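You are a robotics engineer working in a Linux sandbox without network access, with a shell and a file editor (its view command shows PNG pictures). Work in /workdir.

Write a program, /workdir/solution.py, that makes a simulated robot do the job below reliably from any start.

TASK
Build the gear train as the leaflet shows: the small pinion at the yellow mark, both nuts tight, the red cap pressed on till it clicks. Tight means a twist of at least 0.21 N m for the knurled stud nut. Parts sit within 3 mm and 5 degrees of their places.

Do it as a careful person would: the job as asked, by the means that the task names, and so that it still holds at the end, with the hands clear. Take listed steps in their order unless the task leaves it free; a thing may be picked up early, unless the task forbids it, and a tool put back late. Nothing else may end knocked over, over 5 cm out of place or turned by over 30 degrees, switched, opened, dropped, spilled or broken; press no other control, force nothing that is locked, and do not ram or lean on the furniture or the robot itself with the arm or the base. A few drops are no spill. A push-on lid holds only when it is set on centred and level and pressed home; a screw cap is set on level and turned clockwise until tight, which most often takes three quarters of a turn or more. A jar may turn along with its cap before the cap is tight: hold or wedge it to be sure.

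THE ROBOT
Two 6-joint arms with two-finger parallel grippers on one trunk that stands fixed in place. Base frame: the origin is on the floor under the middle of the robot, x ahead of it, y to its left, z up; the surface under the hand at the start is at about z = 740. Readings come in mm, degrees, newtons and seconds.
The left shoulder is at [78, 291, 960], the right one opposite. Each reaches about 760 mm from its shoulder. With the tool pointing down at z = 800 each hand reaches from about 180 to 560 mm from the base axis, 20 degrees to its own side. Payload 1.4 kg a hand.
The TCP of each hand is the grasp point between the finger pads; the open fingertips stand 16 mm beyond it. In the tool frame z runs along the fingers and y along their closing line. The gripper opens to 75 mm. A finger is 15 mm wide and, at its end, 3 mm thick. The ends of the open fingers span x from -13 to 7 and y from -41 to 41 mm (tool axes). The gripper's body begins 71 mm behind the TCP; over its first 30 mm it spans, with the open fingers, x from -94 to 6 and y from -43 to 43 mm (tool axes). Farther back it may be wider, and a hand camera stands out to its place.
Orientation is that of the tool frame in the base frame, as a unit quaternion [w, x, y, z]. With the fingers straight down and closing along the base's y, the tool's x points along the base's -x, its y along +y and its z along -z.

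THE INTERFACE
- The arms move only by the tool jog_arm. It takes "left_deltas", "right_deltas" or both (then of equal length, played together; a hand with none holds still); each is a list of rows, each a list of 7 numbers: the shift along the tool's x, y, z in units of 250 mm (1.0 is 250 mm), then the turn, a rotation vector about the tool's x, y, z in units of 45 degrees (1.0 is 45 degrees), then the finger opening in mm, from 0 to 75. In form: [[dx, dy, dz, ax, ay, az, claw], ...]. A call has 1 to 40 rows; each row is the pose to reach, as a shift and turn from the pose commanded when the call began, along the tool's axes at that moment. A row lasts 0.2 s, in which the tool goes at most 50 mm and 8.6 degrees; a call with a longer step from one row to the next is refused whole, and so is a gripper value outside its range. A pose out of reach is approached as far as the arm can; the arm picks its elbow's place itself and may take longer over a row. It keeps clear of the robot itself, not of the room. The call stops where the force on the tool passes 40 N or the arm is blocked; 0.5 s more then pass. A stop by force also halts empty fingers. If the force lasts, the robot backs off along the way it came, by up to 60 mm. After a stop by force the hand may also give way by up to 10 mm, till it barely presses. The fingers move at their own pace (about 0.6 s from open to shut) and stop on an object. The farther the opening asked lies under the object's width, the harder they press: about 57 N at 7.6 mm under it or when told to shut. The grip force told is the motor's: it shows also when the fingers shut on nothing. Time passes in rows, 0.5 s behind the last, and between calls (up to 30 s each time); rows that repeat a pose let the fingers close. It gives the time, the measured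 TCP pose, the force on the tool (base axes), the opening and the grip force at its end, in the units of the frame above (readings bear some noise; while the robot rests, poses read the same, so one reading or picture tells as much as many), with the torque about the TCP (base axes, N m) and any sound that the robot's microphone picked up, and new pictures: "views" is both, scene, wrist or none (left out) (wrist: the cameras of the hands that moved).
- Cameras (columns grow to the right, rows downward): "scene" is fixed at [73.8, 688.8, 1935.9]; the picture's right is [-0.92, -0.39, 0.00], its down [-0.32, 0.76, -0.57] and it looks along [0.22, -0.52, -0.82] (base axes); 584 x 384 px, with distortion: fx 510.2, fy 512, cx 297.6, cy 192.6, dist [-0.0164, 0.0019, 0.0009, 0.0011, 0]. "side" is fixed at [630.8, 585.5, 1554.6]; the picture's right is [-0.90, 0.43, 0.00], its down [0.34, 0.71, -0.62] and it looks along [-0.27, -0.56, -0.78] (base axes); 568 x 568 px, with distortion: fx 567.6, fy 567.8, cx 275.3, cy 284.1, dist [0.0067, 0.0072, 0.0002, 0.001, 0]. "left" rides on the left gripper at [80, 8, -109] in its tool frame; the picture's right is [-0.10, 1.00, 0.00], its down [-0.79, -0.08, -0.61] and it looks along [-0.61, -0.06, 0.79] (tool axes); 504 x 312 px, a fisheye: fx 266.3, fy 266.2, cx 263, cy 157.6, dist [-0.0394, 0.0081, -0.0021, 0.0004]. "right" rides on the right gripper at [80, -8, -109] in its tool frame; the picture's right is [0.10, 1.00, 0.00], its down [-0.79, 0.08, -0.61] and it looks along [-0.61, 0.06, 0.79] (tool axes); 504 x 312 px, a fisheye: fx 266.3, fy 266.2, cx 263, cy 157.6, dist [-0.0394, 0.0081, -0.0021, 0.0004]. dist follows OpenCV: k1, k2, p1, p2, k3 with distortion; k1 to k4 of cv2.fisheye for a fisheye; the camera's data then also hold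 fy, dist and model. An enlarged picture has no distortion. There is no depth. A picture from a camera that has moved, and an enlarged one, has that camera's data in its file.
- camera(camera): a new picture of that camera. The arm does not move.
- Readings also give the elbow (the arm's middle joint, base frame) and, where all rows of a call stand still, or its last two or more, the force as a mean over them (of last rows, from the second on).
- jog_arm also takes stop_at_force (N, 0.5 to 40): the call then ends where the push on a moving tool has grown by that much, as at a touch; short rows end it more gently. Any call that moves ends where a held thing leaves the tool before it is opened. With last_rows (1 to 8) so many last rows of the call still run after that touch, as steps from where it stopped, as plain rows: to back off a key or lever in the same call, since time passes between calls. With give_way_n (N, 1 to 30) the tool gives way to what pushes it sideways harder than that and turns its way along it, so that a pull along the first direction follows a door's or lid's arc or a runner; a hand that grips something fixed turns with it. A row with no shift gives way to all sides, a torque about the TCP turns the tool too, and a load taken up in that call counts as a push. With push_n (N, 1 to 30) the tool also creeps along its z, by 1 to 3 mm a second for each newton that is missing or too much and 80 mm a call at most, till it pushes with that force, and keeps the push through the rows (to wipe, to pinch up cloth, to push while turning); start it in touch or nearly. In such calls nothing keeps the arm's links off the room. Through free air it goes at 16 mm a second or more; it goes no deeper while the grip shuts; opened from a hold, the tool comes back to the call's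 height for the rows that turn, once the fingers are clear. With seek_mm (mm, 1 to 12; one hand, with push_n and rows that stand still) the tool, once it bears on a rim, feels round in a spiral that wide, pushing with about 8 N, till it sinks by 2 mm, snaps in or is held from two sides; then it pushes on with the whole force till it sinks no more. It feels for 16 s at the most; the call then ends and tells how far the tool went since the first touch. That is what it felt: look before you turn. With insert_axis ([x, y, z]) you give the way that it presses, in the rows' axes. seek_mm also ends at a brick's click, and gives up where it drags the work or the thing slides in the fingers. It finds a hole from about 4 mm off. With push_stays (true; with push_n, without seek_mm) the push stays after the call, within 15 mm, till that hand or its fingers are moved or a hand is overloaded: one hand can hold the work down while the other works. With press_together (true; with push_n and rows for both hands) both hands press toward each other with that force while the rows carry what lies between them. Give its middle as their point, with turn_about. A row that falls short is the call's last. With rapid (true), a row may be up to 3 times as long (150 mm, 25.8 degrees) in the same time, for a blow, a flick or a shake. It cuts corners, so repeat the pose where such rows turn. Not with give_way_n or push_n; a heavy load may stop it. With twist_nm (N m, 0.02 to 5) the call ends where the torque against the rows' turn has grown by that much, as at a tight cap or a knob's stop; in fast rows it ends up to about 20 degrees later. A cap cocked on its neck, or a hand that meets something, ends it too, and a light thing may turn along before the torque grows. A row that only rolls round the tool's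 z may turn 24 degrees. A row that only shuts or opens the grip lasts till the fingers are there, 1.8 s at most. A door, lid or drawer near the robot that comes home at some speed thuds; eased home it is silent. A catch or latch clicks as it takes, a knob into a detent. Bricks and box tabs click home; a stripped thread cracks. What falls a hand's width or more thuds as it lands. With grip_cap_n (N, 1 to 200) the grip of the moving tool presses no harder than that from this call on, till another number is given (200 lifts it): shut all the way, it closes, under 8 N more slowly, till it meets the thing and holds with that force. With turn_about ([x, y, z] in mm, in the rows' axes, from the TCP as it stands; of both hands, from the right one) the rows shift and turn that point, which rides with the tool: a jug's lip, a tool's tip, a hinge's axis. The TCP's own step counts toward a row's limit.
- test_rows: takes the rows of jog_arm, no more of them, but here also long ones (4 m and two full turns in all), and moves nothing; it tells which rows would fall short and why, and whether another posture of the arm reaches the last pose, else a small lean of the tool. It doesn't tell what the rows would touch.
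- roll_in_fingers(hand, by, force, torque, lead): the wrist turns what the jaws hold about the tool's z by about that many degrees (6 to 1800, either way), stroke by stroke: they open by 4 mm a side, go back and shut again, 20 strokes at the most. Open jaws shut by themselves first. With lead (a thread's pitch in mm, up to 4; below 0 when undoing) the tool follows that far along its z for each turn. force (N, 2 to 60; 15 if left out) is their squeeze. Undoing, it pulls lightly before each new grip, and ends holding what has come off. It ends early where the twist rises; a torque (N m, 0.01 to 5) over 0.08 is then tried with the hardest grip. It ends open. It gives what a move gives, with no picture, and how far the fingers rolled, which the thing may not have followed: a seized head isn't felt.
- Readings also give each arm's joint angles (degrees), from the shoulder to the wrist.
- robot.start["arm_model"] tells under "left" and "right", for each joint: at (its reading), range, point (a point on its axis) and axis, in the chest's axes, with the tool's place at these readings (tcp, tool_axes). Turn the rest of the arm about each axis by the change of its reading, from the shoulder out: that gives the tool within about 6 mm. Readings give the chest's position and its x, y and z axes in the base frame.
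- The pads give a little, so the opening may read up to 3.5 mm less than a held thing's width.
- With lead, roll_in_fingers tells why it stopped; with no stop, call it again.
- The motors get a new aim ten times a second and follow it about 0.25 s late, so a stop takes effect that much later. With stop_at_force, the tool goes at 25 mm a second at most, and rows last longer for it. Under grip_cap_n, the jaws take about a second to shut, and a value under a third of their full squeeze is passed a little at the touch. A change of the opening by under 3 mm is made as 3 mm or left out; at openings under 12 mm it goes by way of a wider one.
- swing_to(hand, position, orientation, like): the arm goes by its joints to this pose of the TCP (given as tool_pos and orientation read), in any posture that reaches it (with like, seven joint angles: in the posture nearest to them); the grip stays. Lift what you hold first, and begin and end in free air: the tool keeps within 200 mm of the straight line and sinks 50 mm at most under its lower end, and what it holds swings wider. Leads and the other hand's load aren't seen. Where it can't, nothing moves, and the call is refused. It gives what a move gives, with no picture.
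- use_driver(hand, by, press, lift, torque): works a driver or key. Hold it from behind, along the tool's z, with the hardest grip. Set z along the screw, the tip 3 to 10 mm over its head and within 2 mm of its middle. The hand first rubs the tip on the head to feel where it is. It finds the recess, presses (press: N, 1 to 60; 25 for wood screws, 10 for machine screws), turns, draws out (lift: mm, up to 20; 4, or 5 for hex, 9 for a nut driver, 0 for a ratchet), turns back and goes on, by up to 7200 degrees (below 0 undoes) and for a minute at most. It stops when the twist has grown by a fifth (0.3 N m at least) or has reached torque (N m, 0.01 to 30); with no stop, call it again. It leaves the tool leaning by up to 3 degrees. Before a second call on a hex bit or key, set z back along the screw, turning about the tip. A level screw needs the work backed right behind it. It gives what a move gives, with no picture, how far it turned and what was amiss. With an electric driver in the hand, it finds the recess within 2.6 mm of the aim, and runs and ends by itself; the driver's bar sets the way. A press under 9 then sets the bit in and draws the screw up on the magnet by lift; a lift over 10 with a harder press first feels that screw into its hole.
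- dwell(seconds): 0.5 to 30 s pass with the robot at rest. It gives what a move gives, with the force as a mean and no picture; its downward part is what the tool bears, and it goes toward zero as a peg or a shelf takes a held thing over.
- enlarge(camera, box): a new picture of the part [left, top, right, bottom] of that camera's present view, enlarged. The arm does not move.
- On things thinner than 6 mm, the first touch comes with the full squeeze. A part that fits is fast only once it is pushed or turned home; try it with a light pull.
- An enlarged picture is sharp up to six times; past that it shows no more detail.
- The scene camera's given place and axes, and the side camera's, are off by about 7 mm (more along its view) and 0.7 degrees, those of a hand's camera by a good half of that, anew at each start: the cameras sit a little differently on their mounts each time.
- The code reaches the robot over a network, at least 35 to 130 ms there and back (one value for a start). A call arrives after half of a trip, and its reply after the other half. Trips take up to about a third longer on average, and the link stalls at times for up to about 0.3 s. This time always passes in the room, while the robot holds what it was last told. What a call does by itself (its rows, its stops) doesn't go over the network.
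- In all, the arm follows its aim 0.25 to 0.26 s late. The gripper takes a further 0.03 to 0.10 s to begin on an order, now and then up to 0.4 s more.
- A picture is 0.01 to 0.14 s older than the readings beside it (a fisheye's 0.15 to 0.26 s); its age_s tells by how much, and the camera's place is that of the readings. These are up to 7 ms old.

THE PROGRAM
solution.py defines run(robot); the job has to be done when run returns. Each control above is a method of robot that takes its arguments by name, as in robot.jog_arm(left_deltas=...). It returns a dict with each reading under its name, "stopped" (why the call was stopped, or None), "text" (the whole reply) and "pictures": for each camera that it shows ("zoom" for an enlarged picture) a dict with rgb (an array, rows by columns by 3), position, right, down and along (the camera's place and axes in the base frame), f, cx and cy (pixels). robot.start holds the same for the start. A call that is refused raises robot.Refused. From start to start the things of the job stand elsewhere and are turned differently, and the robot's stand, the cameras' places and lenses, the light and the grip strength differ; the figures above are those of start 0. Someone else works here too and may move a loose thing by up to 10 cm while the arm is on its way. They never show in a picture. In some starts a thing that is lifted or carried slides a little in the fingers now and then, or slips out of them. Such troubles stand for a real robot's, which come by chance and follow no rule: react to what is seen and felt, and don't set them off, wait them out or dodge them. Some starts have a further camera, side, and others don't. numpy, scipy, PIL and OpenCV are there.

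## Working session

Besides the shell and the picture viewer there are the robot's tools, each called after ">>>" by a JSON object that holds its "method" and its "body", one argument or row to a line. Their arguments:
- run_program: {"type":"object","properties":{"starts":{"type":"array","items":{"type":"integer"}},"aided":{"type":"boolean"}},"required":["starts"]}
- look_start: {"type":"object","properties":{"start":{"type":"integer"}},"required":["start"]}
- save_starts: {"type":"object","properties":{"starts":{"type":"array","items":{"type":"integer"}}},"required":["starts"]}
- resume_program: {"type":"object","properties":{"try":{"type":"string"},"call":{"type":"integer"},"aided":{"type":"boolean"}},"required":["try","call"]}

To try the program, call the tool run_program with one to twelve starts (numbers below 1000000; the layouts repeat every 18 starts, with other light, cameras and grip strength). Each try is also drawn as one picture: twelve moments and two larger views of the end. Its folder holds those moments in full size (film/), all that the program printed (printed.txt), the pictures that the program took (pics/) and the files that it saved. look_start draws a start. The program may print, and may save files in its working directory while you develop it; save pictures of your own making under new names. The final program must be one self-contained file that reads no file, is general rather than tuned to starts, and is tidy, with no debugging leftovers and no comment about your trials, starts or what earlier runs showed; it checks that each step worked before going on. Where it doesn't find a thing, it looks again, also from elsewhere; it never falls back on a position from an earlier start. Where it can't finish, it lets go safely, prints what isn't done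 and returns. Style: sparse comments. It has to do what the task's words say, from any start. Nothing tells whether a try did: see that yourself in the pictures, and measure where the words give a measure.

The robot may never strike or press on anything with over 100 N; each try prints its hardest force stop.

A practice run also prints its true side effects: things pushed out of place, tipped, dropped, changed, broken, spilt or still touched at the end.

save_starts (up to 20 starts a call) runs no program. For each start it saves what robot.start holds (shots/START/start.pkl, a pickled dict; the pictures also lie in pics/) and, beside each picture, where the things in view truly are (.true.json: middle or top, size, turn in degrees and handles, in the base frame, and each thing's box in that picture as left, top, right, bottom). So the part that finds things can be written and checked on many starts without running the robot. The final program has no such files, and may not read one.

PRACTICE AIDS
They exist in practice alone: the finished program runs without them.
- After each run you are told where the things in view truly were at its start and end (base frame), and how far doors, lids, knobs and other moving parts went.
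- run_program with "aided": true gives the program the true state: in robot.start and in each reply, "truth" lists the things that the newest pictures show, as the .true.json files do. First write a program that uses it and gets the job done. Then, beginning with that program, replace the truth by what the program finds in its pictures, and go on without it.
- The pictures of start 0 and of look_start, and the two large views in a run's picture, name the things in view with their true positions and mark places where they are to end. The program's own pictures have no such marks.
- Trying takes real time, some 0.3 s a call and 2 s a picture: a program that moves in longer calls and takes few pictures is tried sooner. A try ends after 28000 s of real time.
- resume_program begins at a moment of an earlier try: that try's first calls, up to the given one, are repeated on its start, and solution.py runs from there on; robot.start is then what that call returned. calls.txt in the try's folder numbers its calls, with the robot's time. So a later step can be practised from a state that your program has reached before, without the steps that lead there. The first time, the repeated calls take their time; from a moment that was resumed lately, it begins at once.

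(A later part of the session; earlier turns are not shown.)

```bash
cd /workdir && cat src/f_arm.py src/g_plan.py
```

```text
# ---------------------------------------------------------------- one arm

class Setback(Exception):
    """A step went wrong in a way that calls for a fresh look."""


# Fine moves end with each joint turning this way, so that friction and backlash always act alike.
APPROACH = np.array([1, 1, 1, -1, 1, 1])
FRICTION = np.array([0.23, 0.65, 0.25, 0.2, 0.35, 0.3]) * DEG
RUN_UP = np.array([1.2, 2.2, 1.8, 1.8, 1.2, 1.8]) * DEG
STIFFNESS = np.array([80, 80, 80, 10, 10, 10])
CRUISE = TABLE + 150


def camera_axes(picture):
    U, _, V = np.linalg.svd(np.c_[picture["right"], picture["down"], picture["along"]])
    return U @ V


class Arm:
    def __init__(self, robot, name, stand):
        self.robot, self.name, self.side, self.stand = robot, name, 1 if name == "left" else -1, stand
        self.calibration, self.clicked = Calibration(self.side), False
        self.note(robot.start)
        self.command, self.exact, self.claw = self.reading, False, 75.0
        self.lag, self.load = APPROACH * FRICTION, 0.0
        self.lens = robot.start["pictures"][name]
        self.mount = inv(self.reading) @ frame(self.lens["position"], camera_axes(self.lens))

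    def note(self, reply):
        attitude = Rotation.from_quat(np.roll(reply[self.name + "_orientation"], -1)).as_matrix()
        self.reading = frame(reply[self.name + "_tool_pos"], attitude)
        self.q = inverse(self.side, self.reading)
        self.opening, self.torque = reply[self.name + "_grip_width"], reply[self.name + "_torque"][2]
        self.force = np.array(reply[self.name + "_ft_force"])  # DEV
        self.clicked |= bool(re.search(r"heard:.*(snap|click)", reply["text"]))
        self.reply = reply

    @property
    def pose(self):
        return self.calibration.true_pose(self.q)

    @property
    def fingers(self):
        return Fingers(self.opening), self.pose

    def rows(self, poses, claws):
        steps = [twist(inv(self.command) @ T) for T in poses]
        return [[*map(float, s[3:] / 250), *map(float, s[:3] / (45 * DEG)), float(c)] for s, c in zip(steps, claws)]

    def follow(self, path, claws=None, **options):
        """Plays joint angles row by row."""
        poses = [forward(self.side, q) for q in path]
        claws = [self.claw] * len(poses) if claws is None else claws
        for k in range(0, len(poses), 40):
            rows = self.rows(poses[k:k + 40], claws[k:k + 40])
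            try:
                self.note(self.robot.jog_arm(**{self.name + "_deltas": rows}, **options))
            except self.robot.Refused as refusal:
                raise Setback(str(refusal))
            self.command, self.claw = poses[k:k + 40][-1], claws[k:k + 40][-1]
            log_move(self, options)  # DEV
            if self.reply["stopped"] or "short by" in self.reply["text"]:
                left = twist(inv(self.command) @ self.reading)
                self.command, self.exact = self.reading, False
                if self.reply["stopped"] or norm(left[3:]) > 12 or norm(left[:3]) > 7 * DEG:
                    raise Setback(self.reply["stopped"] or "a pose was out of reach")

    def pace(self, path, speed=1.0):
        """Rows along a joint path that begin and end softly."""
        poses = [forward(self.side, q) for q in path]
        steps = np.array([twist(inv(a) @ b) for a, b in zip(poses, poses[1:])])
        cost = np.r_[0, np.cumsum(np.maximum(norm(steps[:, 3:]) / 28, norm(steps[:, :3]) / (5 * DEG)) + 1e-6)]
        t = np.linspace(0, 1, int(np.ceil(cost[-1] / speed + 0.8 * np.sqrt(cost[-1]))) + 1)[1:]
        return list(np.array([np.interp(t * t * (3 - 2 * t) * cost[-1], cost, j) for j in np.array(path).T]).T)

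    def ramp(self, start, goal, speed):
        """Rows from one set of joint angles to another, along a straight line where the arm can."""
        A, B = forward(self.side, start), forward(self.side, goal)
        fine = np.linspace(0, 1, 25)
        path = start + fine[:, None] * (goal - start)
        lined = np.array([inverse(self.side, frame(blend(A, B, s)[:3, 3], forward(self.side, q)[:3, :3]))
                          for s, q in zip(fine, path)])
        straight = all(joint_margin(q) > -3 * DEG for q in lined) and np.abs(np.diff(lined, axis=0)).max() < 20 * DEG
        return self.pace(lined if straight else path, speed)

    def route(self, waypoints, speed=1.0):
        path = [inverse(self.side, self.command)]
        for q in waypoints:
            path += self.ramp(path[-1], q, speed)
        return path[1:]

    def reaches(self, T, margin=0.0):
        return joint_margin(self.calibration.joints(T)) > margin

    def aim(self, T, push=(0, 0, 0)):
        """The joint angles to command so that the hand bears its load at the true pose T and exerts a force there."""
        if not self.reaches(T, -2 * DEG):
            raise Setback("a pose is out of reach")
        q = self.calibration.joints(T)
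        levers = [(forward(self.side, q + e) - forward(self.side, q))[:3, 3] for e in np.eye(6) * 1e-3]
        return q + self.lag + np.array(levers) @ (push + UP * self.load) / STIFFNESS

    def go(self, *poses, speed=1.0):
        self.follow(self.route([self.aim(T) for T in poses], speed))

    def overhead(self, T):
        """The way up from T to cruising height, drawn in toward the shoulder where the reach runs out."""
        if T[2, 3] > CRUISE - 5:
            return []
        line = [raised(T, h) for h in np.arange(CRUISE - T[2, 3], 0, -10)]
        inward = unit((shoulder(self.side) - T[:3, 3]) * [1, 1, 0])
        drawn_in = [] if self.reaches(line[0], 2 * DEG) else [moved(line[0], inward * d) for d in range(10, 80, 10)]
        return [V for poses in (line, drawn_in) for V in [V for V in poses if self.reaches(V, 2 * DEG)][:1]]

    def track(self, stops):
        """Close-set true poses on the way through some poses."""
        joints = [self.calibration.joints(T) for T in stops]
        if np.isnan(joints).any():
            raise Setback("a pose is out of reach")
        return stops[:1] + [self.calibration.true_pose(q) for a, b in zip(joints, joints[1:]) for q in self.ramp(a, b, 0.35)]

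    def detour(self, A, B, points):
        """The pose, if any is needed, by way of which the points get from A to B past the leaflet's stand."""
        def room(poses):
            return min(clearance(apply(T, points), self.stand) for T in poses)

        best, enough = (room(self.track([A, B])), []), min(room([A, B]) - 2, 20)
        for back, share in product(range(40, 241, 40), (0.5, 0.2, 0.8)):
            via = moved(blend(A, B, share), [-back, 0, 0])
            if best[0] < enough and via[0, 3] > 250 and self.reaches(via, 2 * DEG):
                best = max(best, (room(self.track([A, via, B])), [via]), key=lambda option: option[0])
        return best[1]

    def way_to(self, T):
        here = self.pose
        if norm((T - here)[:2, 3]) < 20:
            return []
        up, down = self.overhead(here), self.overhead(raised(T, 20))
        return up + self.detour([here, *up][-1], [T, *down][-1], hand_points(self.side, 75)) + down[::-1]

    def settle(self, T):
        """Comes to rest at T from a little above, and learns how far the joints trail their command there."""
        goal = self.aim(T)
        path = self.route([self.aim(V) for V in self.way_to(T)] + [goal - APPROACH * RUN_UP])
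        self.follow(path + [goal - APPROACH * RUN_UP * s for s in (1, 0.8, 0.6, 0.42, 0.27, 0.15, 0.06, 0, 0)])
        self.learn(T, 0.5)

    def learn(self, T, gain):
        off = self.calibration.joints(T) - self.q
        if self.exact:
            self.lag = np.clip(self.lag + gain * off / max(1, np.abs(off).max() / DEG), -3 * DEG, 3 * DEG)
        self.resync()

    def miss(self, T):
        off = twist(inv(T) @ self.pose)
        return norm(off[3:]) + 25 * norm(off[:3])

    def step(self, poses, pushes=None, claws=None, **options):
        """Goes through true poses, one in each row."""
        pushes = np.zeros((len(poses), 3)) if pushes is None else pushes
        self.follow([self.aim(T, push) for T, push in zip(poses, pushes)], claws, **options)

    def grip(self, claw, force=None):
        options = {"grip_cap_n": force} if force else {}
        self.follow([inverse(self.side, self.command)] * 3, [claw] * 3, **options)

    def resync(self):
        """After a stop the commanded pose is only roughly known; this pins it down again, in free air."""
        if not self.exact:
            x, y, z, w = Rotation.from_matrix(self.command[:3, :3]).as_quat()
            try:
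                self.note(self.robot.swing_to(hand=self.name, position=self.command[:3, 3].tolist(),
                                              orientation=[w, x, y, z], like=list(self.reply[self.name + "_joint angles"])))
                self.exact = not self.reply["stopped"]
                log_move(self, "resync")  # DEV
            except self.robot.Refused:
                pass

    def picture(self, a, b, half):
        """A square picture round the ray (a, b, 1) of the camera."""
        def pixel(a, b):
            r = np.hypot(a, b) + 1e-9
            angle = np.arctan(r)
            scale = angle * np.polyval([*self.lens["dist"][::-1], 1], angle ** 2) / r
            return self.lens["f"] * a * scale + self.lens["cx"], self.lens["fy"] * b * scale + self.lens["cy"]

        height, width = self.lens["rgb"].shape[:2]
        (u0, v0), (u1, v1) = pixel(a - half, b), pixel(a + half, b)
        v, u0 = np.clip((v0 + v1) / 2, 8, height - 8), np.clip(u0, 0, width - 60)
        box = [u0, v - 8, np.clip(u1, u0 + 60, width), v + 8]
        reply = self.robot.enlarge(camera=self.name, box=[int(round(c)) for c in box])
        log_picture(self, reply)  # DEV
        return reply["pictures"]["zoom"]

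    def view(self, point, radius):
        camera = self.pose @ self.mount
        x, y, z = apply(inv(camera), point)
        z = max(z, 40)
        return View(self.picture(x / z, y / z, np.clip(radius / z, 0.17, 1.0)), camera)


# ---------------------------------------------------------------- planning

class Kind:
    """How a kind of part is held: its width there, how far above its foot the fingers end, and its weight."""

    def __init__(self, name, width, clear, weight):
        self.name, self.shape, self.width, self.clear, self.weight = name, SHAPES[name], width, clear, weight

    def gap(self, extra):
        return min(self.width + extra, 75.0)


KINDS = {k.name: k for k in (
    Kind("bush", 16, 20, 0.5), Kind("pinion", 35, 2.5, 0.5), Kind("short spacer", 25, 2.5, 0.3),
    Kind("long spacer", 25, 8, 0.5), Kind("double gear", 35, 16, 3.9), Kind("brass gear", 30, 14.5, 3.8),
    Kind("tie bar", 28, 3, 2.7), Kind("nut", 28, 6, 0.6), Kind("cap", 19, 4, 0.1))}
PAD_TIP = np.array([1.5, 0, 16])
Plan = namedtuple("Plan", "cost arm pick place", defaults=[np.inf, None, None, None])


def cheapest(plans):
    return min(plans, key=lambda plan: plan.cost, default=Plan())


def grasp(kind, yaw, tilt, along=0.0):
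    """The tool's pose in the frame of a part; a tilt of over 50 degrees is for a part that has fallen over."""
    R = tool_axes(yaw, tilt)
    height = kind.clear + 5.6 * abs(np.sin(tilt)) if abs(tilt) < 100 * DEG else kind.shape.height - 7
    return frame(np.array([along, 0, height]) - R @ (PAD_TIP - UP * 4 * (abs(tilt) > 51 * DEG)), R)


def backed(T, distance):
    """T drawn back upward, within the plane of the finger pads."""
    return moved(T, unit(UP - T[2, 1] * T[:3, 1]) * distance)


def hand_points(side, opening):
    """Points on the skin of fingers, gripper body and camera, in the tool frame."""
    points = []
    for z, x, thick in ((16, -5, 3), (4, -15, 5), (-11, -25, 8), (-25, -35, 13), (-45, -55, 22), (-62, -75, 26)):
        points += [(a, s * (opening / 2 + t), z) for a in np.linspace(7, x, 2 if z > 0 else 4) for t in (0, thick) for s in (-1, 1)]
    points += [(x, y, z) for x in np.linspace(-94, 8, 6) for y in np.linspace(-50, 50, 7) for z in (-71, -105)]
    points += [(80 + x, 8 * side + y, -109 + z) for x in (-16, 0, 18) for y in (-15, 0, 15) for z in (-18, 14)]
    points += [(x, y, -112) for x in (20, 35, 50) for y in (-12, 12)]
    return np.array(points, float)


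def block(T, half, radius, top):
    """An obstacle standing on the table: a rounded rectangle up to the height top."""
    return [*T[:2, 3], heading(T[:, 0]), *half, radius, top]


def blocks_of(kind, T):
    shape, z = kind.shape, T[2, 3]
    top = apply(T, shape.skin)[:, 2].max()
    if isinstance(shape, Bar):
        return [block(T @ frame(UP * 5), (58, 4), 10, top)]
    if lean(T) > 10 * DEG:
        return [block(T @ frame(UP * shape.height / 2), (0, 0), np.hypot(shape.radius + 2, shape.height / 2), top)]
    margin = 4.8 if shape.pitch else 0.2
    wide = shape.outer[shape.outer[:, 0] >= shape.radius - 0.1, 1].max()
    return [block(T, (0, 0), shape.radius + margin, z + wide), block(T, (0, 0), kind.width / 2, top)]


def stand_blocks(T, half_width):
    """The leaflet's slanting stand, as steps; T is the middle of its lower edge."""
    return [block(T @ frame([100 + d / 2, 0, 0]), (100 - d / 2, half_width), 8, TABLE + 2 * d + 25) for d in range(0, 135, 12)]


PLATFORM = block(frame(), (165, 480), 0, 865)


def gaps(P, blocks):
    """How far each point lies beside, and how far above, each block."""
    x, y, yaw, hx, hy, radius, top = np.array(blocks, float).T
    dx, dy, c, s = P[:, :1] - x, P[:, 1:2] - y, np.cos(yaw), np.sin(yaw)
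    aside = np.hypot(np.maximum(np.abs(c * dx + s * dy) - hx, 0), np.maximum(np.abs(c * dy - s * dx) - hy, 0)) - radius
    return aside, P[:, 2:] - top


def clearance(P, blocks):
    return np.maximum(*gaps(P, blocks)).min()


def headroom(P, blocks, near):
    """How far the points are above the table and all blocks near them."""
    aside, above = gaps(P, blocks)
    return min(above[aside < near].min(initial=np.inf), P[:, 2].min() - TABLE)


def pose_cost(arm, T, skin, blocks, need=2.5, rise=55.0):
    """How awkward it is to come straight down to T by rise; infinite where it can't be done."""
    q = arm.calibration.joints(T)
    if joint_margin(q) < 5 * DEG:
        return np.inf
    margin = min(joint_margin(q), joint_margin(arm.calibration.joints(backed(T, rise))) + 2 * DEG)
    P = apply(T, skin)
    room = min(clearance(P, blocks), P[skin[:, 2] < -20, 2].min() - TABLE - 5)
    if margin < 5 * DEG or room < need:
        return np.inf
    near_body = T[0, 3] < 300 and min(clearance(apply(backed(forward(arm.side, q), h), skin), [PLATFORM]) for h in (0, 40)) < 9
    return (q[0] ** 4 + (q[5] / 1.2) ** 2 + (q[4] / 0.6) ** 2 + max(0, 5.8 - q[2] / (10 * DEG)) ** 2 + 4 * near_body
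            + 3 * max(0, 1 - margin / (14 * DEG)) ** 2 + 4 * max(0, 1 - room / 15) ** 2)


def out_of_sight(camera, p):
    """Whether the robot's platform hides the point."""
    return clearance(np.linspace(p, camera[:3, 3], 20), [PLATFORM]) < 5


def bearing(arm, p):
    return heading(p[:3] - shoulder(arm.side))
```

```bash
cd /workdir && cat src/h_bench.py src/i_planner.py
```

```text
# ---------------------------------------------------------------- what lies on the table

STEPS = [("bush", 1, 0), ("bush", 0, 0), ("bush", -1, 0), ("pinion", 1, 4), ("short spacer", -1, 4),
         ("double gear", 0, 4), ("long spacer", 1, 16), ("brass gear", -1, 17), ("tie bar", 0, 42),
         ("nut", 1, 52), ("nut", -1, 52), ("cap", 0, 52)]
GREY, DARK = ((-0.7, 9), (-9, -0.03), (0.06, 9)), ((-9, -0.1), (-9, 0.01), (0.02, 9))
TINTS = {"bush": ((-9, 9), (0.0, 0.4), (-9, 0.1)), "pinion": GREY, "double gear": GREY, "nut": GREY,
         "short spacer": DARK, "long spacer": DARK, "brass gear": ((-0.5, 9), (-0.15, 0.07), (-9, 0.04)),
         "tie bar": ((-0.5, 9), (0.06, 0.6), (-9, 0.04)), "cap": ((-9, 9), (0.35, 9), (-9, 9))}


def looks_like(view, name, T):
    colour = tint(view, SHAPES[name], T)
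    return all(low < c < high for c, (low, high) in zip(colour, TINTS[name]))


def refine(view, name, T, sigma, hiders, prior):
    shape = SHAPES[name]
    sigma = [*sigma[:2], 10 if shape.period else 0.01, *sigma[2:]]
    fit = Fit([view], shape, T, sigma, [2, 1.2, 0.8, 0.5][name != "tie bar":], hiders, prior=prior)
    if name != "double gear":
        return fit
    # Its two wheels repeat together only every 90 degrees.
    return max((Fit([view], shape, spun(fit.pose, a * DEG), sigma, [0.8, 0.5], hiders) for a in range(0, 90, 10)),
               key=lambda f: f.support)


def fit_standing(view, name, guess, hiders, reach):
    """Fits an upright part near a guess; gives the sweep's score and the fit."""
    shape = SHAPES[name]
    spins = [a * DEG + f for a in range(-6, 7, 2) for f in (0, np.pi)] if name == "tie bar" else turns(shape)
    score, T, shift = sweep(view, shape, [spun(raised(guess, dz), a) for a in spins for dz in (-3, 0, 3)], reach, hiders)
    T = slide(view, T, shift, UP, UP * shape.height * 0.7)
    return score, refine(view, name, T, [0.7, 0.7, 20, 20, 2.5], hiders, frame([*T[:2, 3], guess[2, 3]], T[:3, :3]))


def fit_on_stud(view, name, seat, hiders, highest):
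    """Fits a part that is somewhere on its stud; gives the sweep's score and the fit."""
    poses = [spun(raised(seat, h), a) for h in np.arange(0, highest, 2.0) for a in turns(SHAPES[name])]
    score, T, shift = sweep(view, SHAPES[name], poses, 2, hiders)
    return score, refine(view, name, slide(view, T, shift, UP, UP * SHAPES[name].height * 0.7), [1.5, 1.5, 0.7, 0.7, 6], hiders, T)


class Part:
    """rise is how far above its seat the part is, if it is on its stud."""
    lost, rise, fastened = False, None, False

    def __init__(self, name, pose, score=0.0):
        self.name, self.kind, self.shape, self.pose, self.score = name, KINDS[name], SHAPES[name], pose, score

    @property
    def place(self):
        return self.pose[:3, 3]

    @property
    def upright(self):
        return lean(self.pose) < 8 * DEG

    def covers(self, other):
        x, y, _ = apply(inv(self.pose), other.place)
        if isinstance(self.shape, Bar):
            return np.hypot(max(abs(x) - 54, 0), y) < 22
        return np.hypot(x, y) < self.shape.radius + 10


class Bench:
    """The two arms and all that they have seen. Fitted parts have their poses in the plate's frame."""

    def __init__(self, robot):
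        self.stand = stand_blocks(frame([470, 0, TABLE]), 400)
        self.arms = [Arm(robot, "left", self.stand), Arm(robot, "right", self.stand)]
        self.plate, self.plate_lost = None, False
        self.loose, self.fitted, self.glimpses, self.attempts = [], [], [], []

    def blocks(self, without=None):
        return [PLATFORM] + self.stand + self.work_blocks(without)

    def work_blocks(self, without=None):
        blocks = [b for p in self.loose if p is not without for b in blocks_of(p.kind, p.pose)]
        if self.plate is not None:
            blocks.append(block(self.plate, Plate.half, 0, Plate.level))
            blocks += [block(self.plate @ frame([0, 52 * k, 0]), (0, 0), 5, Plate.level + top) for k, top in Plate.studs.items()]
            blocks += [b for p in self.fitted if p is not without for b in blocks_of(p.kind, self.plate @ p.pose)]
        return blocks

    def around(self, part):
        """The things near a loose part that may hide some of it."""
        near = [(p.shape, p.pose) for p in self.loose if p is not part and not p.lost and norm(p.place - part.place) < 100]
        return near + [(Plate(self.fitted), self.plate)] * int(self.over_plate(part.place, 40))

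    def over_plate(self, p, margin):
        return (np.abs(apply(inv(self.plate), p)[:2]) < np.add(Plate.half, margin)).all()

    def park(self, arm):
        rest = frame([300, 400 * arm.side, 950], tool_axes(0, 10 * DEG))
        if norm(arm.pose[:3, 3] - rest[:3, 3]) > 30:
            arm.go(*arm.way_to(rest), rest)

    def use(self, arm):
        self.park(self.arms[arm is self.arms[0]])
        arm.resync()

    def viewpoint(self, arm, spot, distance, yaw, least_slant):
        """A tool pose from which the camera sees the spot clear of the fingers."""
        skin, blocks = hand_points(arm.side, 75), self.blocks()
        for swing, far, slant in product((0, 30, -30, 60, -60), (1.0, 1.15, 1.3, 1.5), range(least_slant, 50, 5)):
            R = tool_axes(bearing(arm, spot) + (yaw + swing) * DEG, (slant - 7) * DEG)
            T = frame(spot - R @ (arm.mount[:3, 3] + far * distance * unit(arm.mount[:3, :3] @ [0, -0.58, 1])), R)
            if (T[2, 3] > CRUISE - 10 and not out_of_sight(T @ arm.mount, spot)
                    and np.isfinite(pose_cost(arm, T, skin, blocks, 15, 20))):
                return T
        return None

    def face(self, arm, spot, distance, yaw=0.0, slant=10):
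        T = self.viewpoint(arm, spot, distance, yaw, slant)
        if T is not None:
            self.use(arm)
            arm.settle(T)
        return T is not None

    def look(self, arm, spot, distance, radius, yaw=0.0, slant=10):
        return arm.view(spot, radius) if self.face(arm, spot, distance, yaw, slant) else None

    def arms_for(self, spot):
        return sorted(self.arms, key=lambda arm: -arm.side * spot[1])

    def find_cameras(self):
        for arm in self.arms:
            for k in range(4):
                mount, support = fit_fingers(arm.picture(0, -0.1, 0.4), arm.mount, arm.opening)
                say("fingers", arm.name, support, mount[:3, 3] - arm.mount[:3, 3])  # DEV
                if support > 0.8:
                    arm.mount = mount
                    break
                self.face(arm, np.array([300 + 50 * k, 300 * arm.side, TABLE]), 260)
        return True

    def sight_plate(self, arm, view):
        """Fits the plate, wherever it lies in the picture, and adds that to the arm's calibration."""
        patch = green_patch(view)
        if patch is None or patch[2] < 9000:
            return False
        guesses = [frame(patch[0], rot(2, patch[1] + a * DEG)) for a in (-90, 90)]
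        fit = max((fit_plate([view], T, self.fitted, [arm.fingers], arm.pose, 18) for T in guesses), key=lambda f: f.support)
        log_fit("plate", fit.pose, support=fit.support)  # DEV
        say("plate", arm.name, fit.support, fit.count, fit.pose[:3, 3], turn_of(fit.pose) / DEG)  # DEV
        if fit.support < 0.55 or fit.count < 120:
            return False
        if self.plate_lost:
            self.plate = upright(raised(fit.pose, Plate.level - fit.pose[2, 3]))
        else:
            arm.calibration.add(arm.q, inv(arm.pose) @ fit.pose, fit.information)
            self.plate = calibrate([a.calibration for a in self.arms], fit.pose)
            self.stand[:] = stand_blocks(frame([self.plate[0, 3] + 140, 0, TABLE]), 400)
            self.glimpses.append((arm, arm.q, view))
        return True

    def find_plate(self):
        for x, y, side in ((400, 0, 0), (400, 0, 1), (330, 150, 0), (330, -150, 1), (520, 100, 0), (520, -100, 1)):
            arm = self.arms[side]
            view = self.look(arm, np.array([x, y, Plate.level]), 380, 300)
            patch = view and green_patch(view)
            if patch and patch[2] > 5000:
                view = self.look(arm, patch[0], 320, 170)
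                if view and self.sight_plate(arm, view):
                    return True
        return False

    def find_plate_again(self):
        self.plate_lost = not self.find_plate()
        if self.plate_lost:
            raise Setback("the green plate was not found")

    def calibrate_arms(self):
        for arm in self.arms:
            for yaw, slant, distance in ((-40, 15, 290), (40, 15, 290), (0, 40, 260), (0, 10, 260),
                                         (-20, 30, 320), (20, 30, 320), (0, 25, 360), (60, 25, 300), (-60, 25, 300)):
                if len(arm.calibration.sightings) < 4 + (arm is self.arms[0]):
                    view = self.look(arm, self.plate[:3, 3], distance, 160, yaw, slant)
                    view and self.sight_plate(arm, view)
            say("calibrated", arm.name, len(arm.calibration.sightings), arm.calibration.x[:6], self.plate[:2, 3], heading(self.plate[:, 0]) / DEG)  # DEV
        return all(len(arm.calibration.sightings) >= 3 for arm in self.arms)

    def find_leaflet(self):
        for arm, q, view in self.glimpses:
            view.camera = arm.calibration.true_pose(q) @ arm.mount
        score, T = leaflet_in([view for _, _, view in self.glimpses])
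        say("leaflet", score, apply(T, [96, 0, 0]), heading(T[:, 0]) / DEG)  # DEV
        if score > 0.05:
            self.stand[:] = stand_blocks(T, 215)

    def wanted(self):
        names = [name for name, _, _ in STEPS[len(self.fitted):]]
        return {name: names.count(name) for name in names}

    def spot_parts(self, arm, view, names):
        found = []
        for score, name, T in parts_in(view, [arm.fingers], names):
            part = Part(name, T, score)
            known = any(f.name == name and f.covers(part) for f in found)
            if not known and not self.over_plate(part.place, 5) and looks_like(view, name, T):
                found.append(part)
        return found

    def sort_out(self, found):
        """Keeps the best sighting at each place, large parts first, and no more of a kind than are wanted."""
        kept, wanted = [], self.wanted()
        for part in sorted(found, key=lambda p: -p.score - 0.1 * (p.shape.radius > 30 and p.score > 0.135)):
            if part.score > 0.11 and wanted.get(part.name) and not any(p.covers(part) or part.covers(p) for p in kept):
                kept.append(part)
                wanted[part.name] -= 1
        self.loose = kept
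        return not any(wanted.values())

    def survey(self, shift=0.0):
        found = []
        rows = np.linspace(260, self.plate[0, 3] + 170, 3)
        for arm in self.arms[::-1]:
            for x, y in [(x, 120) for x in rows] + [(x, 370) for x in rows[::-1]]:
                view = self.look(arm, np.array([x + shift, (y + shift) * arm.side, TABLE]), 290, 190)
                if view:
                    found += self.spot_parts(arm, view, self.wanted())
        complete = self.sort_out(found)
        log_survey(self, found)  # DEV
        return complete

    def find_again(self, part):
        """Looks for a part that is no longer where it was, first round that place and then everywhere."""
        others = [p for p in self.loose if p is not part]
        arm = self.arms[int(part.place[1] < 0)]
        self.loose = others
        for shift in ((0, 0), (0, 90), (0, -90)):
            view = self.look(arm, np.array([*(part.place[:2] + shift), TABLE]), 260, 170)
            found = self.spot_parts(arm, view, [part.name]) if view else []
            found = [f for f in found if f.score > 0.14 and not any(p.covers(f) for p in others)]
            if found:
                say("found again", part.name, found[0].score, found[0].place - part.place)  # DEV
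                self.loose.append(found[0])
                return
        self.survey()


# ---------------------------------------------------------------- choosing how to take and place parts

STROKE = 40 * DEG


class Planner(Bench):
    def failures(self, T):
        """How many grasps like this one have been tried already."""
        return sum(norm((T - V)[:3, 3]) < 25 and norm(turn_of(inv(T) @ V)) < 14 * DEG for V in self.attempts)

    def rise(self, part, T):
        """How far the hand has to rise from holding a part at the pose T till that is clear of the studs."""
        over_plate = self.over_plate(T[:3, 3], part.shape.radius)
        return max(Plate.level + 86 - T[2, 3], 30) if over_plate else 55

    def holds(self, part, tilts, askew=(0,)):
        """For each arm and tilt, and each place on the bar, the easiest way to take the part; cheapest first."""
        blocks, X, plans = self.blocks(part), part.pose, []
        if part.name == "tie bar":
            groups = [(np.radians(list(askew)) + yaw, along) for yaw in (0, np.pi) for along in (0, -26, 26)]
        elif 50 * DEG < lean(X) < 150 * DEG:
            groups = [([heading(X[2]) + yaw], 0) for yaw in (0, np.pi)]
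        else:
            groups = [(np.arange(11.25, 361, 22.5 if part.shape.pitch else 11.25) * DEG, 0)]
        for arm, tilt, (yaws, along) in product(self.arms, tilts, groups):
            skin = hand_points(arm.side, part.kind.gap(22 + max(askew) / 2))
            extra = min(abs(tilt - 15) / 6, 7) + abs(along) / 8
            plans.append(cheapest(Plan(pose_cost(arm, T, skin, blocks, rise=self.rise(part, X)) + extra
                                       + 8 * out_of_sight(backed(T, 40) @ arm.mount, part.place) + 3 * self.failures(T), arm, T)
                                  for T in (X @ grasp(part.kind, yaw, tilt * DEG, along) for yaw in yaws)))
        return sorted((p for p in plans if p.cost < np.inf), key=lambda p: p.cost)

    def placing(self, part, hold, goals, spins=(0,)):
        """The hold's plan, completed with the easiest of the goal poses."""
        blocks, skin, held = self.blocks(part), hand_points(hold.arm.side, part.kind.gap(12)), inv(hold.pick) @ part.pose

        def cost(goal):
            return np.mean([pose_cost(hold.arm, spun(goal, a) @ inv(held), skin, blocks, rise=self.rise(part, goal))
                            for a in spins])

        return cheapest(hold._replace(cost=hold.cost + 1.5 * cost(goal), place=goal @ inv(held)) for goal in goals)

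    def plan(self, part, seat):
        """The easiest way to carry a part straight to its seat on the plate."""
        best, goal = Plan(), self.plate @ seat
        for hold in self.holds(part, range(-20 * (part.name == "tie bar"), 50, 5)) if lean(part.pose) < 50 * DEG else ():
            if hold.cost < best.cost:
                goals = [goal] if part.name == "tie bar" else [spun(goal, a) for a in np.arange(0, 360, 11.25) * DEG]
                goals = goals if part.rise is None else [raised(part.pose, -part.rise)]
                best = cheapest([best, self.placing(part, hold, goals, (-STROKE, STROKE) if part.name == "nut" else (0,))])
        return best

    def free_spots(self, part):
        """Places on the bare table, those near the part and within easy reach first."""
        blocks, size = self.blocks(part), max(part.shape.radius, part.shape.height / 2)
        places = [np.array([x, y, TABLE]) for x in np.arange(240, min(self.plate[0, 3] + 130, 540) - size, 30)
                  for y in range(-450, 451, 30)]
        places = [p for p in places if clearance(p[None] - UP * 100, blocks) > size + 24]
        return sorted(places, key=lambda p: norm(p - part.place)
                      + 2 * abs(min(norm((p - shoulder(s))[:2]) for s in (-1, 1)) - 370))

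    def setting_down(self, part, hold, spot, leans):
        """Plans to set the part down at a spot, leaning by one of the angles about the closing line."""
        held = inv(hold.pick) @ part.pose
        tilt = np.arctan2(-held[0, 2], -held[2, 2])
        yaws = bearing(hold.arm, spot) + np.arange(-90, 91, 15 if part.name == "tie bar" else 45) * DEG
        tilts = [wrap(tilt - np.sign(tilt) * a * DEG) for a in leans]
        goals = [resting(part.shape, tool_axes(yaw, t) @ held[:3, :3], spot) for yaw in yaws for t in tilts if abs(t) < 55 * DEG]
        return [self.placing(part, hold, [goal]) for goal in goals]

    def staging(self, part, seat):
        """A plan to put an upright part down where it can be taken as its seat requires."""
        origin, plans, tilts = part.pose, [], range(-20, 55, 5)
        holds = next(filter(None, (self.holds(part, tilts, {-a, a}) for a in (0, 25, 35, 45, 55))), [])
        holds = [h for arm in self.arms for h in [h for h in holds if h.arm is arm][:4]]
        for spot in self.free_spots(part)[:60:3]:
            options = [p for hold in holds for p in self.setting_down(part, hold, spot, [0]) if p.cost < np.inf]
            for option in sorted(options, key=lambda p: p.cost)[:12 if part.name == "tie bar" else 1]:
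                part.pose = option.place @ inv(option.pick) @ origin
                plans.append(option._replace(cost=option.cost + 2 * self.plan(part, seat).cost))
                part.pose = origin
            if sum(p.cost < np.inf for p in plans) >= 5:
                break
        return cheapest(plans)
```

```bash
cd /workdir && cat src/j_hands.py src/k_job.py
```

```text
# ---------------------------------------------------------------- handling parts

SQUEEZE = 45


def stud_top(name, seat):
    """How far above a seat the stud ends."""
    return Plate.studs[1 if name == "tie bar" else round(seat[1, 3] / 52)] - seat[2, 3]


class Handler(Planner):
    """in_hand is the arm, the part and its pose in the tool frame for as long as a part is being carried."""
    in_hand = None

    def see_loose(self, arm, part):
        """Measures where a part lies that is under the hand."""
        shape = part.shape
        view = arm.view(apply(part.pose, UP * shape.height / 2), shape.radius + 28)
        hiders = [arm.fingers] + self.around(part)
        score, fit = fit_standing(view, part.name, part.pose, hiders, 16)
        log_fit(part.name, fit.pose, score=score, support=fit.support, what="loose")  # DEV
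        say("loose", part.name, score, fit.support, (fit.pose - part.pose)[:3, 3], fit.pose[2, 3] - TABLE, tint(view, part.shape, fit.pose)[:3])  # DEV
        clear = score > 0.16 and fit.support > 0.65
        if not (clear or score > 0.12 and fit.support > 0.45 and looks_like(view, part.name, fit.pose)):
            part.lost = True
            raise Setback(f"the {part.name} is not where it was seen")
        return upright(fit.pose)

    def pick(self, part, plan):
        """Takes a loose part; gives its pose in the hand."""
        arm, before = plan.arm, part.pose
        self.attempts.append(plan.pick)
        self.use(arm)
        askew = abs(plan.pick[:3, 1] @ before[:3, 0]) if part.name == "tie bar" else 0
        arm.claw = part.kind.gap(22 + 35 * askew)
        tips = apply(plan.pick, PAD_TIP)
        rise = max(30, 10 - headroom(tips[None], self.work_blocks(), 70), TABLE + 53 - tips[2])
        if not (out_of_sight(backed(plan.pick, rise) @ arm.mount, part.place) and self.face(arm, part.place, 200, slant=0)):
            arm.settle(backed(plan.pick, rise))
        part.pose = self.see_loose(arm, part)
        spin = wrap(heading((inv(before) @ part.pose)[:, 0]), {"tie bar": 360, "pinion": 22.5, "double gear": 22.5}.get(part.name, 1e-6) * DEG)
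        if norm(part.place - before[:3, 3]) > 12 or abs(spin) > 15 * DEG:
            raise Setback(f"the {part.name} lies otherwise than planned for")
        T = spun(part.pose, spin - heading((inv(before) @ part.pose)[:, 0])) @ inv(before) @ plan.pick
        for allowed in (1.5, 1.9, 2.3):
            if arm.miss(backed(T, rise)) > allowed:
                arm.settle(backed(T, rise))
        arm.step([backed(T, rise * s) for s in (0.9, 0.72, 0.5, 0.3, 0.15, 0.05, 0, 0, 0)])
        say("at grasp", twist(inv(T) @ arm.pose)[3:], arm.force)  # DEV
        part.lost = True
        arm.grip(0, SQUEEZE if part.name != "cap" else 25)
        say("gripped", arm.opening, arm.reply[arm.name + "_grasp_force"], twist(inv(T) @ arm.pose)[3:])  # DEV
        if not -5 < arm.opening - part.kind.width < 5 + 40 * askew:
            raise Setback(f"the {part.name} was missed")
        held = inv(arm.pose) @ part.pose
        held[1, 3] = (inv(T) @ part.pose)[1, 3]
        self.in_hand, arm.load = (arm, part, held), part.kind.weight
        return held

    def check_hold(self, arm, kind):
        if arm.opening < kind.width - 6:
            raise Setback(f"the {kind.name} slipped out of the hand")

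    def carry(self, arm, part, held, goal):
        """Takes the held part to just over a tool pose, no higher than is needed to clear things on the way."""
        points = np.vstack([apply(held, part.shape.skin), hand_points(arm.side, arm.opening)])
        blocks = [PLATFORM] + self.work_blocks(part)
        poses = arm.track([arm.pose, *arm.detour(arm.pose, goal, points), goal])
        places = np.array([T[:3, 3] for T in poses])
        z = places[:, 2] + [24 - headroom(apply(T, points), blocks, 14) for T in poses]
        z[[0, -1]] = np.maximum(z, places[:, 2])[[0, -1]]
        way = np.r_[0, np.cumsum(norm(np.diff(places[:, :2], axis=0)))]
        z = (z - np.abs(way[:, None] - way)).max(1)
        z = np.minimum(np.maximum.accumulate(z), np.maximum.accumulate(z[::-1])[::-1])
        path = [arm.aim(V) for T, h in zip(poses, z) for V in [raised(T, h - T[2, 3])] if arm.reaches(V)]
        if len(path) < 2:
            raise Setback("there is no way to carry the " + part.name)
        arm.follow(arm.route(path[:1]) + arm.pace(path))
        self.check_hold(arm, part.kind)

    def let_go(self, arm, rise=45):
        """Relaxes, opens the fingers and draws back."""
        here, commanded = arm.pose, arm.calibration.true_pose(inverse(arm.side, arm.command) - arm.lag)
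        self.in_hand, arm.load = None, 0.0
        arm.step([blend(commanded, here, s) for s in (0.3, 0.6, 0.85, 1, 1)])
        arm.grip(min(arm.opening + 13, 75))
        arm.go([V for V in (backed(here, h) for h in range(rise, -1, -5)) if arm.reaches(V, -DEG)][0], speed=0.5)

    def set_down(self, arm, part, held, place):
        self.carry(arm, part, held, place)
        arm.settle(raised(place, 20))
        arm.step([raised(place, h) for h in (17, 13, 9, 5, 2, -1, -4, -4)])
        part.pose = arm.pose @ held
        self.let_go(arm, 55)
        part.lost = False

    def see_held(self, arm, part, held):
        """Measures anew how the part lies in the hand; gives that pose and the picture."""
        shape, guess, tool = part.shape, arm.pose @ held, arm.pose
        view = arm.view(apply(guess, UP * (shape.height / 2 - 4)), max(shape.radius, shape.height / 2) + 14)
        hiders, spins, best = [arm.fingers], wrap(turns(shape), shape.pitch or 1), (0.0, held)
        for reach, shifts, tips in ((8, (-2, 0, 2), (0,)), (14, (-8, -4, 0, 4, 8), range(-24, 25, 6))):
            poses = [spun(tool @ frame(UP * d, rot(1, t * DEG)) @ held, a) for a in spins for d in shifts for t in tips]
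            score, T, shift = sweep(view, shape, poses, reach, hiders)
            T = slide(view, T, shift, view.camera[:3, 2], UP * shape.height * 0.6)
            axes = Rotation.from_matrix(np.c_[np.cross(tool[:3, 1], T[:3, 2]), tool[:3, 1], T[:3, 2]]).as_matrix()
            sigma = [0.7, 2.5, 8 if shape.pitch else 1.5 if shape.period else 0.01, 4, 2, 4]
            fit = Fit([view], shape, T, sigma, [2, 1.2, 0.8, 0.5, 0.4], hiders, frame(apply(T, UP * shape.height / 2), axes))
            new = inv(tool) @ fit.pose
            log_fit(part.name, fit.pose, score=score, support=fit.support, what="held")  # DEV
            say("held", part.name, score, fit.support, (new - held)[:3, 3], turn_of(new @ inv(held)) / DEG, arm.opening)  # DEV
            if score > 0.1 and fit.support > best[0]:
                best = fit.support, new
            if best[0] > 0.8:
                break
        if best[0] < 0.5:
            raise Setback(f"the {part.name} does not lie in the hand as it should")
        self.in_hand = arm, part, best[1]
        return best[1], view

    def see_plate(self, arm, guess, hiders=(), close=()):
        """The plate's pose as this hand sees it from here."""
        view = arm.view(apply(guess, UP * 10), 135)
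        fit = fit_plate([view, *close], guess, self.fitted, [arm.fingers, *hiders], arm.pose, 8)
        log_fit("plate", fit.pose, back=1 + len(close), support=fit.support)  # DEV
        say("plate", fit.support, fit.count, (fit.pose - guess)[:3, 3], turn_of(fit.pose @ inv(guess)) / DEG)  # DEV
        if fit.support < 0.45 or fit.count < 60:
            self.plate_lost = True
            raise Setback("the plate is not where it was seen")
        return fit.pose

    def line_up(self, arm, part, held, seat, hover):
        """Brings the held part to hover over its seat; gives the plate as this hand sees it, the seat and the hold."""
        plate = self.plate
        for attempt in range(6):
            target = plate @ raised(seat, hover) @ inv(held)
            arm.settle(target)
            self.check_hold(arm, part.kind)
            before, (held, close) = held, self.see_held(arm, part, held)
            if part.name != "tie bar":
                seat = spun(seat, heading((inv(before) @ held)[:, 0]))
            plate = self.see_plate(arm, plate, [(part.shape, arm.pose @ held)], [close])
            off = inv(plate @ seat) @ arm.pose @ held
            say("off", off[:3, 3] - UP * hover, off[:2, 2] / DEG, heading(off[:, 0]) / DEG, "miss", twist(inv(target) @ arm.pose)[3:], arm.lag / DEG)  # DEV
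            error = norm(off[:2, 3]) + (52 * abs(heading(off[:, 0])) if part.name == "tie bar" else 0)
            if error < 0.6 + 0.2 * attempt and lean(off) < 1.5 * DEG:
                break
        return plate, seat, held

    def height(self, arm, seat, held):
        off = inv(seat) @ arm.pose @ held
        say("   at", off[:3, 3], off[:2, 2] / DEG, arm.force)  # DEV
        return off[2, 3]

    def wriggle(self, arm, seat, held, height):
        """Rubs a part that is held up to and fro across its stud, under a light push, and turns it a little."""
        t = np.linspace(0, 1, 39)
        side = 3.5 * np.sin(6 * np.pi * t) * np.interp(t, [0, 0.3, 1], [0.4, 1, 1])
        pushes = np.c_[side * np.cos(np.pi * t), side * np.sin(np.pi * t), -2.5 + 0 * t]
        arm.step([spun(raised(seat, height), a) @ inv(held) for a in 5 * DEG * np.sin(4 * np.pi * t)], pushes)

    def slide_on(self, arm, seat, held, ledges, end):
        """Lowers the held part past the heights at which it may catch, down to end; tells whether it got there."""
        last = self.height(arm, seat, held)
        for aim, limit in [(h - 9, h - 4) for h in ledges if h - 4 > end + 2] + [(end - 6, end + 1.9)]:
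            heights = np.linspace(last, aim, 2 + int(abs(last - aim) / 4))[1:]
            arm.step([raised(seat, h) @ inv(held) for h in [*heights, aim]])
            last, now = aim, self.height(arm, seat, held)
            if now > limit:
                say("WRIGGLE", aim)  # DEV
                self.wriggle(arm, seat, held, now)
                arm.step([raised(seat, aim) @ inv(held)] * 2)
                if self.height(arm, seat, held) > limit:
                    return False
        return True

    def see_seated(self, arm, part, plate, seat):
        """Looks whether a part that is not held is on its stud, and how high."""
        shape, top = part.shape, stud_top(part.name, seat)
        view = arm.view(apply(plate @ seat, UP * (shape.height + top / 2) / 2), max(shape.radius, top / 2) + 22)
        plate = self.see_plate(arm, plate, [(shape, plate @ seat)], [view])
        score, fit = fit_on_stud(view, part.name, plate @ seat, [arm.fingers, (Plate(self.fitted), plate)], top)
        off = inv(plate @ seat) @ fit.pose
        log_fit(part.name, fit.pose, back=2, score=score, support=fit.support, what="seated")  # DEV
        say("SEATED", part.name, score, fit.support, off[:3, 3], off[:2, 2] / DEG, heading(off[:, 0]) / DEG, tint(view, shape, fit.pose)[:3])  # DEV
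        part.lost = score < 0.14 or fit.support < 0.64 or norm(off[:2, 3]) > 3.5
        part.rise = None if part.lost else off[2, 3]
        if not part.lost:
            part.pose = upright(self.plate @ seat @ off)


# ---------------------------------------------------------------- the job

THREAD, PITCH, TIGHT, SEATED = 9.0, 1.5, 0.32, 1.8


class GiveUp(Exception):
    pass


def arc(start, end, step=6.5):
    return np.linspace(start, end, 1 + int(np.ceil(abs(end - start) / (step * DEG))))[1:]


class Job(Handler):
    def screw_down(self, arm, seat, held, height):
        """Turns a nut clockwise, stroke by stroke, till it has twice resisted the tightening torque."""
        def tool(angle):
            return spun(raised(seat, max(height, 0) + 1), angle) @ inv(held)

        arm.lag, resisted = arm.lag - APPROACH * FRICTION, 0
        angle, gap = 0.0, KINDS["nut"].gap(13)
        for stroke in range(int(height / PITCH * np.pi / STROKE) + 14):
            arm.grip(gap)
            arm.resync()
            for start, allowed in ((angle, 2.5), (STROKE - 15 * DEG, 3), (STROKE - 15 * DEG, 4), (STROKE - 15 * DEG, 6)):
                way = np.r_[arc(angle, start), arc(start, STROKE), STROKE, STROKE]
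                arm.step([tool(a) for a in way])
                angle = STROKE
                arm.learn(tool(STROKE), 0.7)
                say("   return", twist(inv(tool(STROKE)) @ arm.pose)[3:], arm.miss(tool(STROKE)))  # DEV
                if arm.miss(tool(STROKE)) < allowed:
                    break
            else:
                raise Setback("the hand does not settle round the nut")
            arm.grip(0, SQUEEZE)
            self.check_hold(arm, KINDS["nut"])
            way = np.r_[arc(STROKE, -STROKE, 2 if resisted else 6.5), -STROKE]
            try:
                arm.step([tool(a) for a in way], [-3 * UP * (height > THREAD - 1.5)] * len(way), twist_nm=TIGHT)
                resisted = 0
            except Setback:
                if "torque grew" not in str(arm.reply["stopped"]):
                    raise
                resisted += 1
            off = inv(seat) @ arm.pose @ held
            say("   stroke", stroke, height, off[:3, 3], heading(off[:, 0]) / DEG, arm.torque, arm.force, arm.opening)  # DEV
            angle = heading(off[:, 0])
            height -= PITCH * (STROKE - angle) / (2 * np.pi)
            if resisted == 2:
                return
        raise Setback("the nut does not get tight")

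    def press_home(self, arm, seat, held):
        here, last = raised(seat, self.height(arm, seat, held)) @ inv(held), 0
        for force in (4, 8, 11, 14, 17, 20, 24, 28):
            if not arm.clicked:
                arm.step([here] * 5, np.outer(np.minimum(np.linspace(last, 2 * force - last, 6)[1:], force), -UP))
                last = force
                say("cap", force, self.height(arm, seat, held))  # DEV
        arm.step([here] * 5, np.outer(np.linspace(last, 0, 5), -UP))
        if not arm.clicked:
            raise Setback("the cap did not click")

    def put_on(self, arm, part, held, seat):
        """Slides the held part onto its stud; gives the plate as this hand sees it, the seat and the hold."""
        top, z = stud_top(part.name, seat), seat[2, 3]
        ledges = {"bush": [top], "tie bar": [top], "double gear": [42 - z, 16 - z], "nut": [], "cap": []}.get(part.name, [42 - z])
        end = {"nut": THREAD, "cap": 5}.get(part.name, 0)
        if part.rise is None:
            self.carry(arm, part, held, self.plate @ raised(seat, top + 5) @ inv(held))
        for attempt in range(5):
            if part.rise is None:
                plate, seat, held = self.line_up(arm, part, held, seat, top + 5)
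            else:
                plate = raised(part.pose, -part.rise) @ inv(seat)
            if part.rise is not None and part.rise < end + 1.5 or self.slide_on(arm, plate @ seat, held, ledges, end):
                return plate, seat, held
            part.rise = None
            arm.go(plate @ raised(seat, top + 12) @ inv(held), speed=0.4)
            seat = spun(seat, 0.37 * part.shape.pitch)
        raise Setback(f"the {part.name} would not go onto its stud")

    def mount(self, part, plan, seat):
        """Takes a part, slides it onto its stud, fastens it where that is asked for, lets go and looks."""
        arm, held = plan.arm, self.pick(part, plan)
        if part.name != "tie bar":
            seat = frame(seat[:3, 3], upright(inv(self.plate) @ plan.place @ held)[:3, :3])
        arm.clicked, lag = False, arm.lag
        plate, seat, held = self.put_on(arm, part, held, seat)
        self.in_hand, part.pose = None, plate @ seat
        checkpoint(self, part=part, arm=arm, plate=plate, seat=seat, held=held)  # DEV
        try:
            if part.name == "nut":
                self.screw_down(arm, plate @ seat, held, THREAD if part.rise is None else part.rise)
            if part.name == "cap":
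                self.press_home(arm, plate @ seat, held)
            part.fastened = True
            self.let_go(arm)
        finally:
            arm.lag = lag
        self.see_seated(arm, part, plate, seat)
        part.lost = part.lost or part.rise > SEATED

    def recover(self):
        """After a setback: puts down what is still held, opens both hands and lifts them clear."""
        if self.in_hand:
            (arm, part, held), self.in_hand = self.in_hand, None
            part.pose, part.rise = arm.pose @ held, None
            if arm.opening > part.kind.width - 6 and "left the tool" not in str(arm.reply["stopped"]):
                hold = Plan(0, arm, arm.pose)
                plan = cheapest(p for spot in self.free_spots(part)[:12] for p in self.setting_down(part, hold, spot, [0]))
                if plan.cost < np.inf:
                    self.set_down(arm, part, held, plan.place)
            else:
                part.pose = frame([*part.place[:2], TABLE])
        for arm in self.arms:
            arm.load = 0.0
            if arm.claw < 10:
                arm.grip(min(max(arm.opening + 13, 40), 75))
            if arm.overhead(arm.pose):
                arm.go(*arm.overhead(arm.pose), speed=0.6)

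    def locate(self, part, seat):
        """Finds a part that has got lost: on its stud, if it was near that, or else anywhere."""
        spot = (self.plate @ seat)[:3, 3] + UP * 15
        if norm((part.place - spot)[:2]) < 90:
            for arm, yaw in zip(self.arms_for(spot), (0, 0)):
                if part.lost and self.face(arm, spot, 190, yaw, 20):
                    self.see_seated(arm, part, self.plate, seat)
        if part.lost:
            part.fastened = False
            self.find_again(part)

    def advance(self, name, seat):
        """Does the next thing that is needed to get a part onto its seat; tells whether one is there."""
        if self.plate_lost:
            self.find_plate_again()
        for part in [p for p in self.loose if p.lost and p.name == name]:
            self.locate(part, seat)
        parts = [p for p in self.loose if p.name == name]
        parts = [p for p in parts if p.rise is not None] or parts
        if not parts:
            self.survey()
            raise Setback(f"no {name} was found")
        part = parts[0]
        if part.rise is not None and part.rise <= SEATED and (part.fastened or name not in ("nut", "cap")):
            self.loose.remove(part)
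            part.pose = frame(seat[:3, 3], (inv(self.plate) @ part.pose)[:3, :3])
            self.fitted.append(part)
            return True
        plan, part = min(((self.plan(p, seat), p) for p in parts), key=lambda option: option[0].cost)
        if plan.cost < np.inf:
            say("PLAN", name, plan.cost, plan.arm.name, np.degrees(plan.arm.calibration.joints(plan.pick)), np.degrees(plan.arm.calibration.joints(plan.place)))  # DEV
            self.mount(part, plan, seat)
            return False
        plan = self.staging(part, seat)
        if plan.cost == np.inf:
            raise GiveUp(f"the {name} is out of reach")
        say("STAGE", name, plan.arm.name, plan.place[:3, 3])  # DEV
        self.set_down(plan.arm, part, self.pick(part, plan), plan.place)
        return False

    def persist(self, what, action, tries):
        """Repeats an action till it reports success, recovering from setbacks on the way."""
        upset = False
        for _ in range(tries):
            try:
                if upset:
                    self.recover()
                upset = False
                if action():
                    return
            except Setback as setback:
                upset = True
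                say("SETBACK", setback)  # DEV
                print(f"{what}: {str(setback)[:70]}")
        raise GiveUp(f"{what} did not work out")

    def assemble(self):
        self.persist("finding the cameras", self.find_cameras, 3)
        self.persist("finding the plate", self.find_plate, 3)
        self.persist("calibrating the arms", self.calibrate_arms, 3)
        self.find_leaflet()
        shifts = iter((0, 40, -40, 0))
        self.persist("finding the parts", lambda: self.survey(next(shifts)), 4)
        for name, stud, z in STEPS:
            seat = frame([0, 52 * stud, z], rot(2, -90 * DEG))
            self.persist(f"fitting the {name}", lambda: self.advance(name, seat), 16)

    def withdraw(self):
        for arm in self.arms:
            self.park(arm)
        return True


def run(robot):
    job = Job(robot)
    log_start(robot)  # DEV
    try:
        job.assemble()
        print("The gear train is built.")
    except GiveUp as reason:
        print(f"Stopped: {reason}. Not fitted: {', '.join(name for name, _, _ in STEPS[len(job.fitted):])}.")
    try:
        job.persist("clearing the hands", lambda: job.recover() or job.withdraw(), 3)
    except GiveUp as reason:
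        print(f"Stopped: {reason}.")
```

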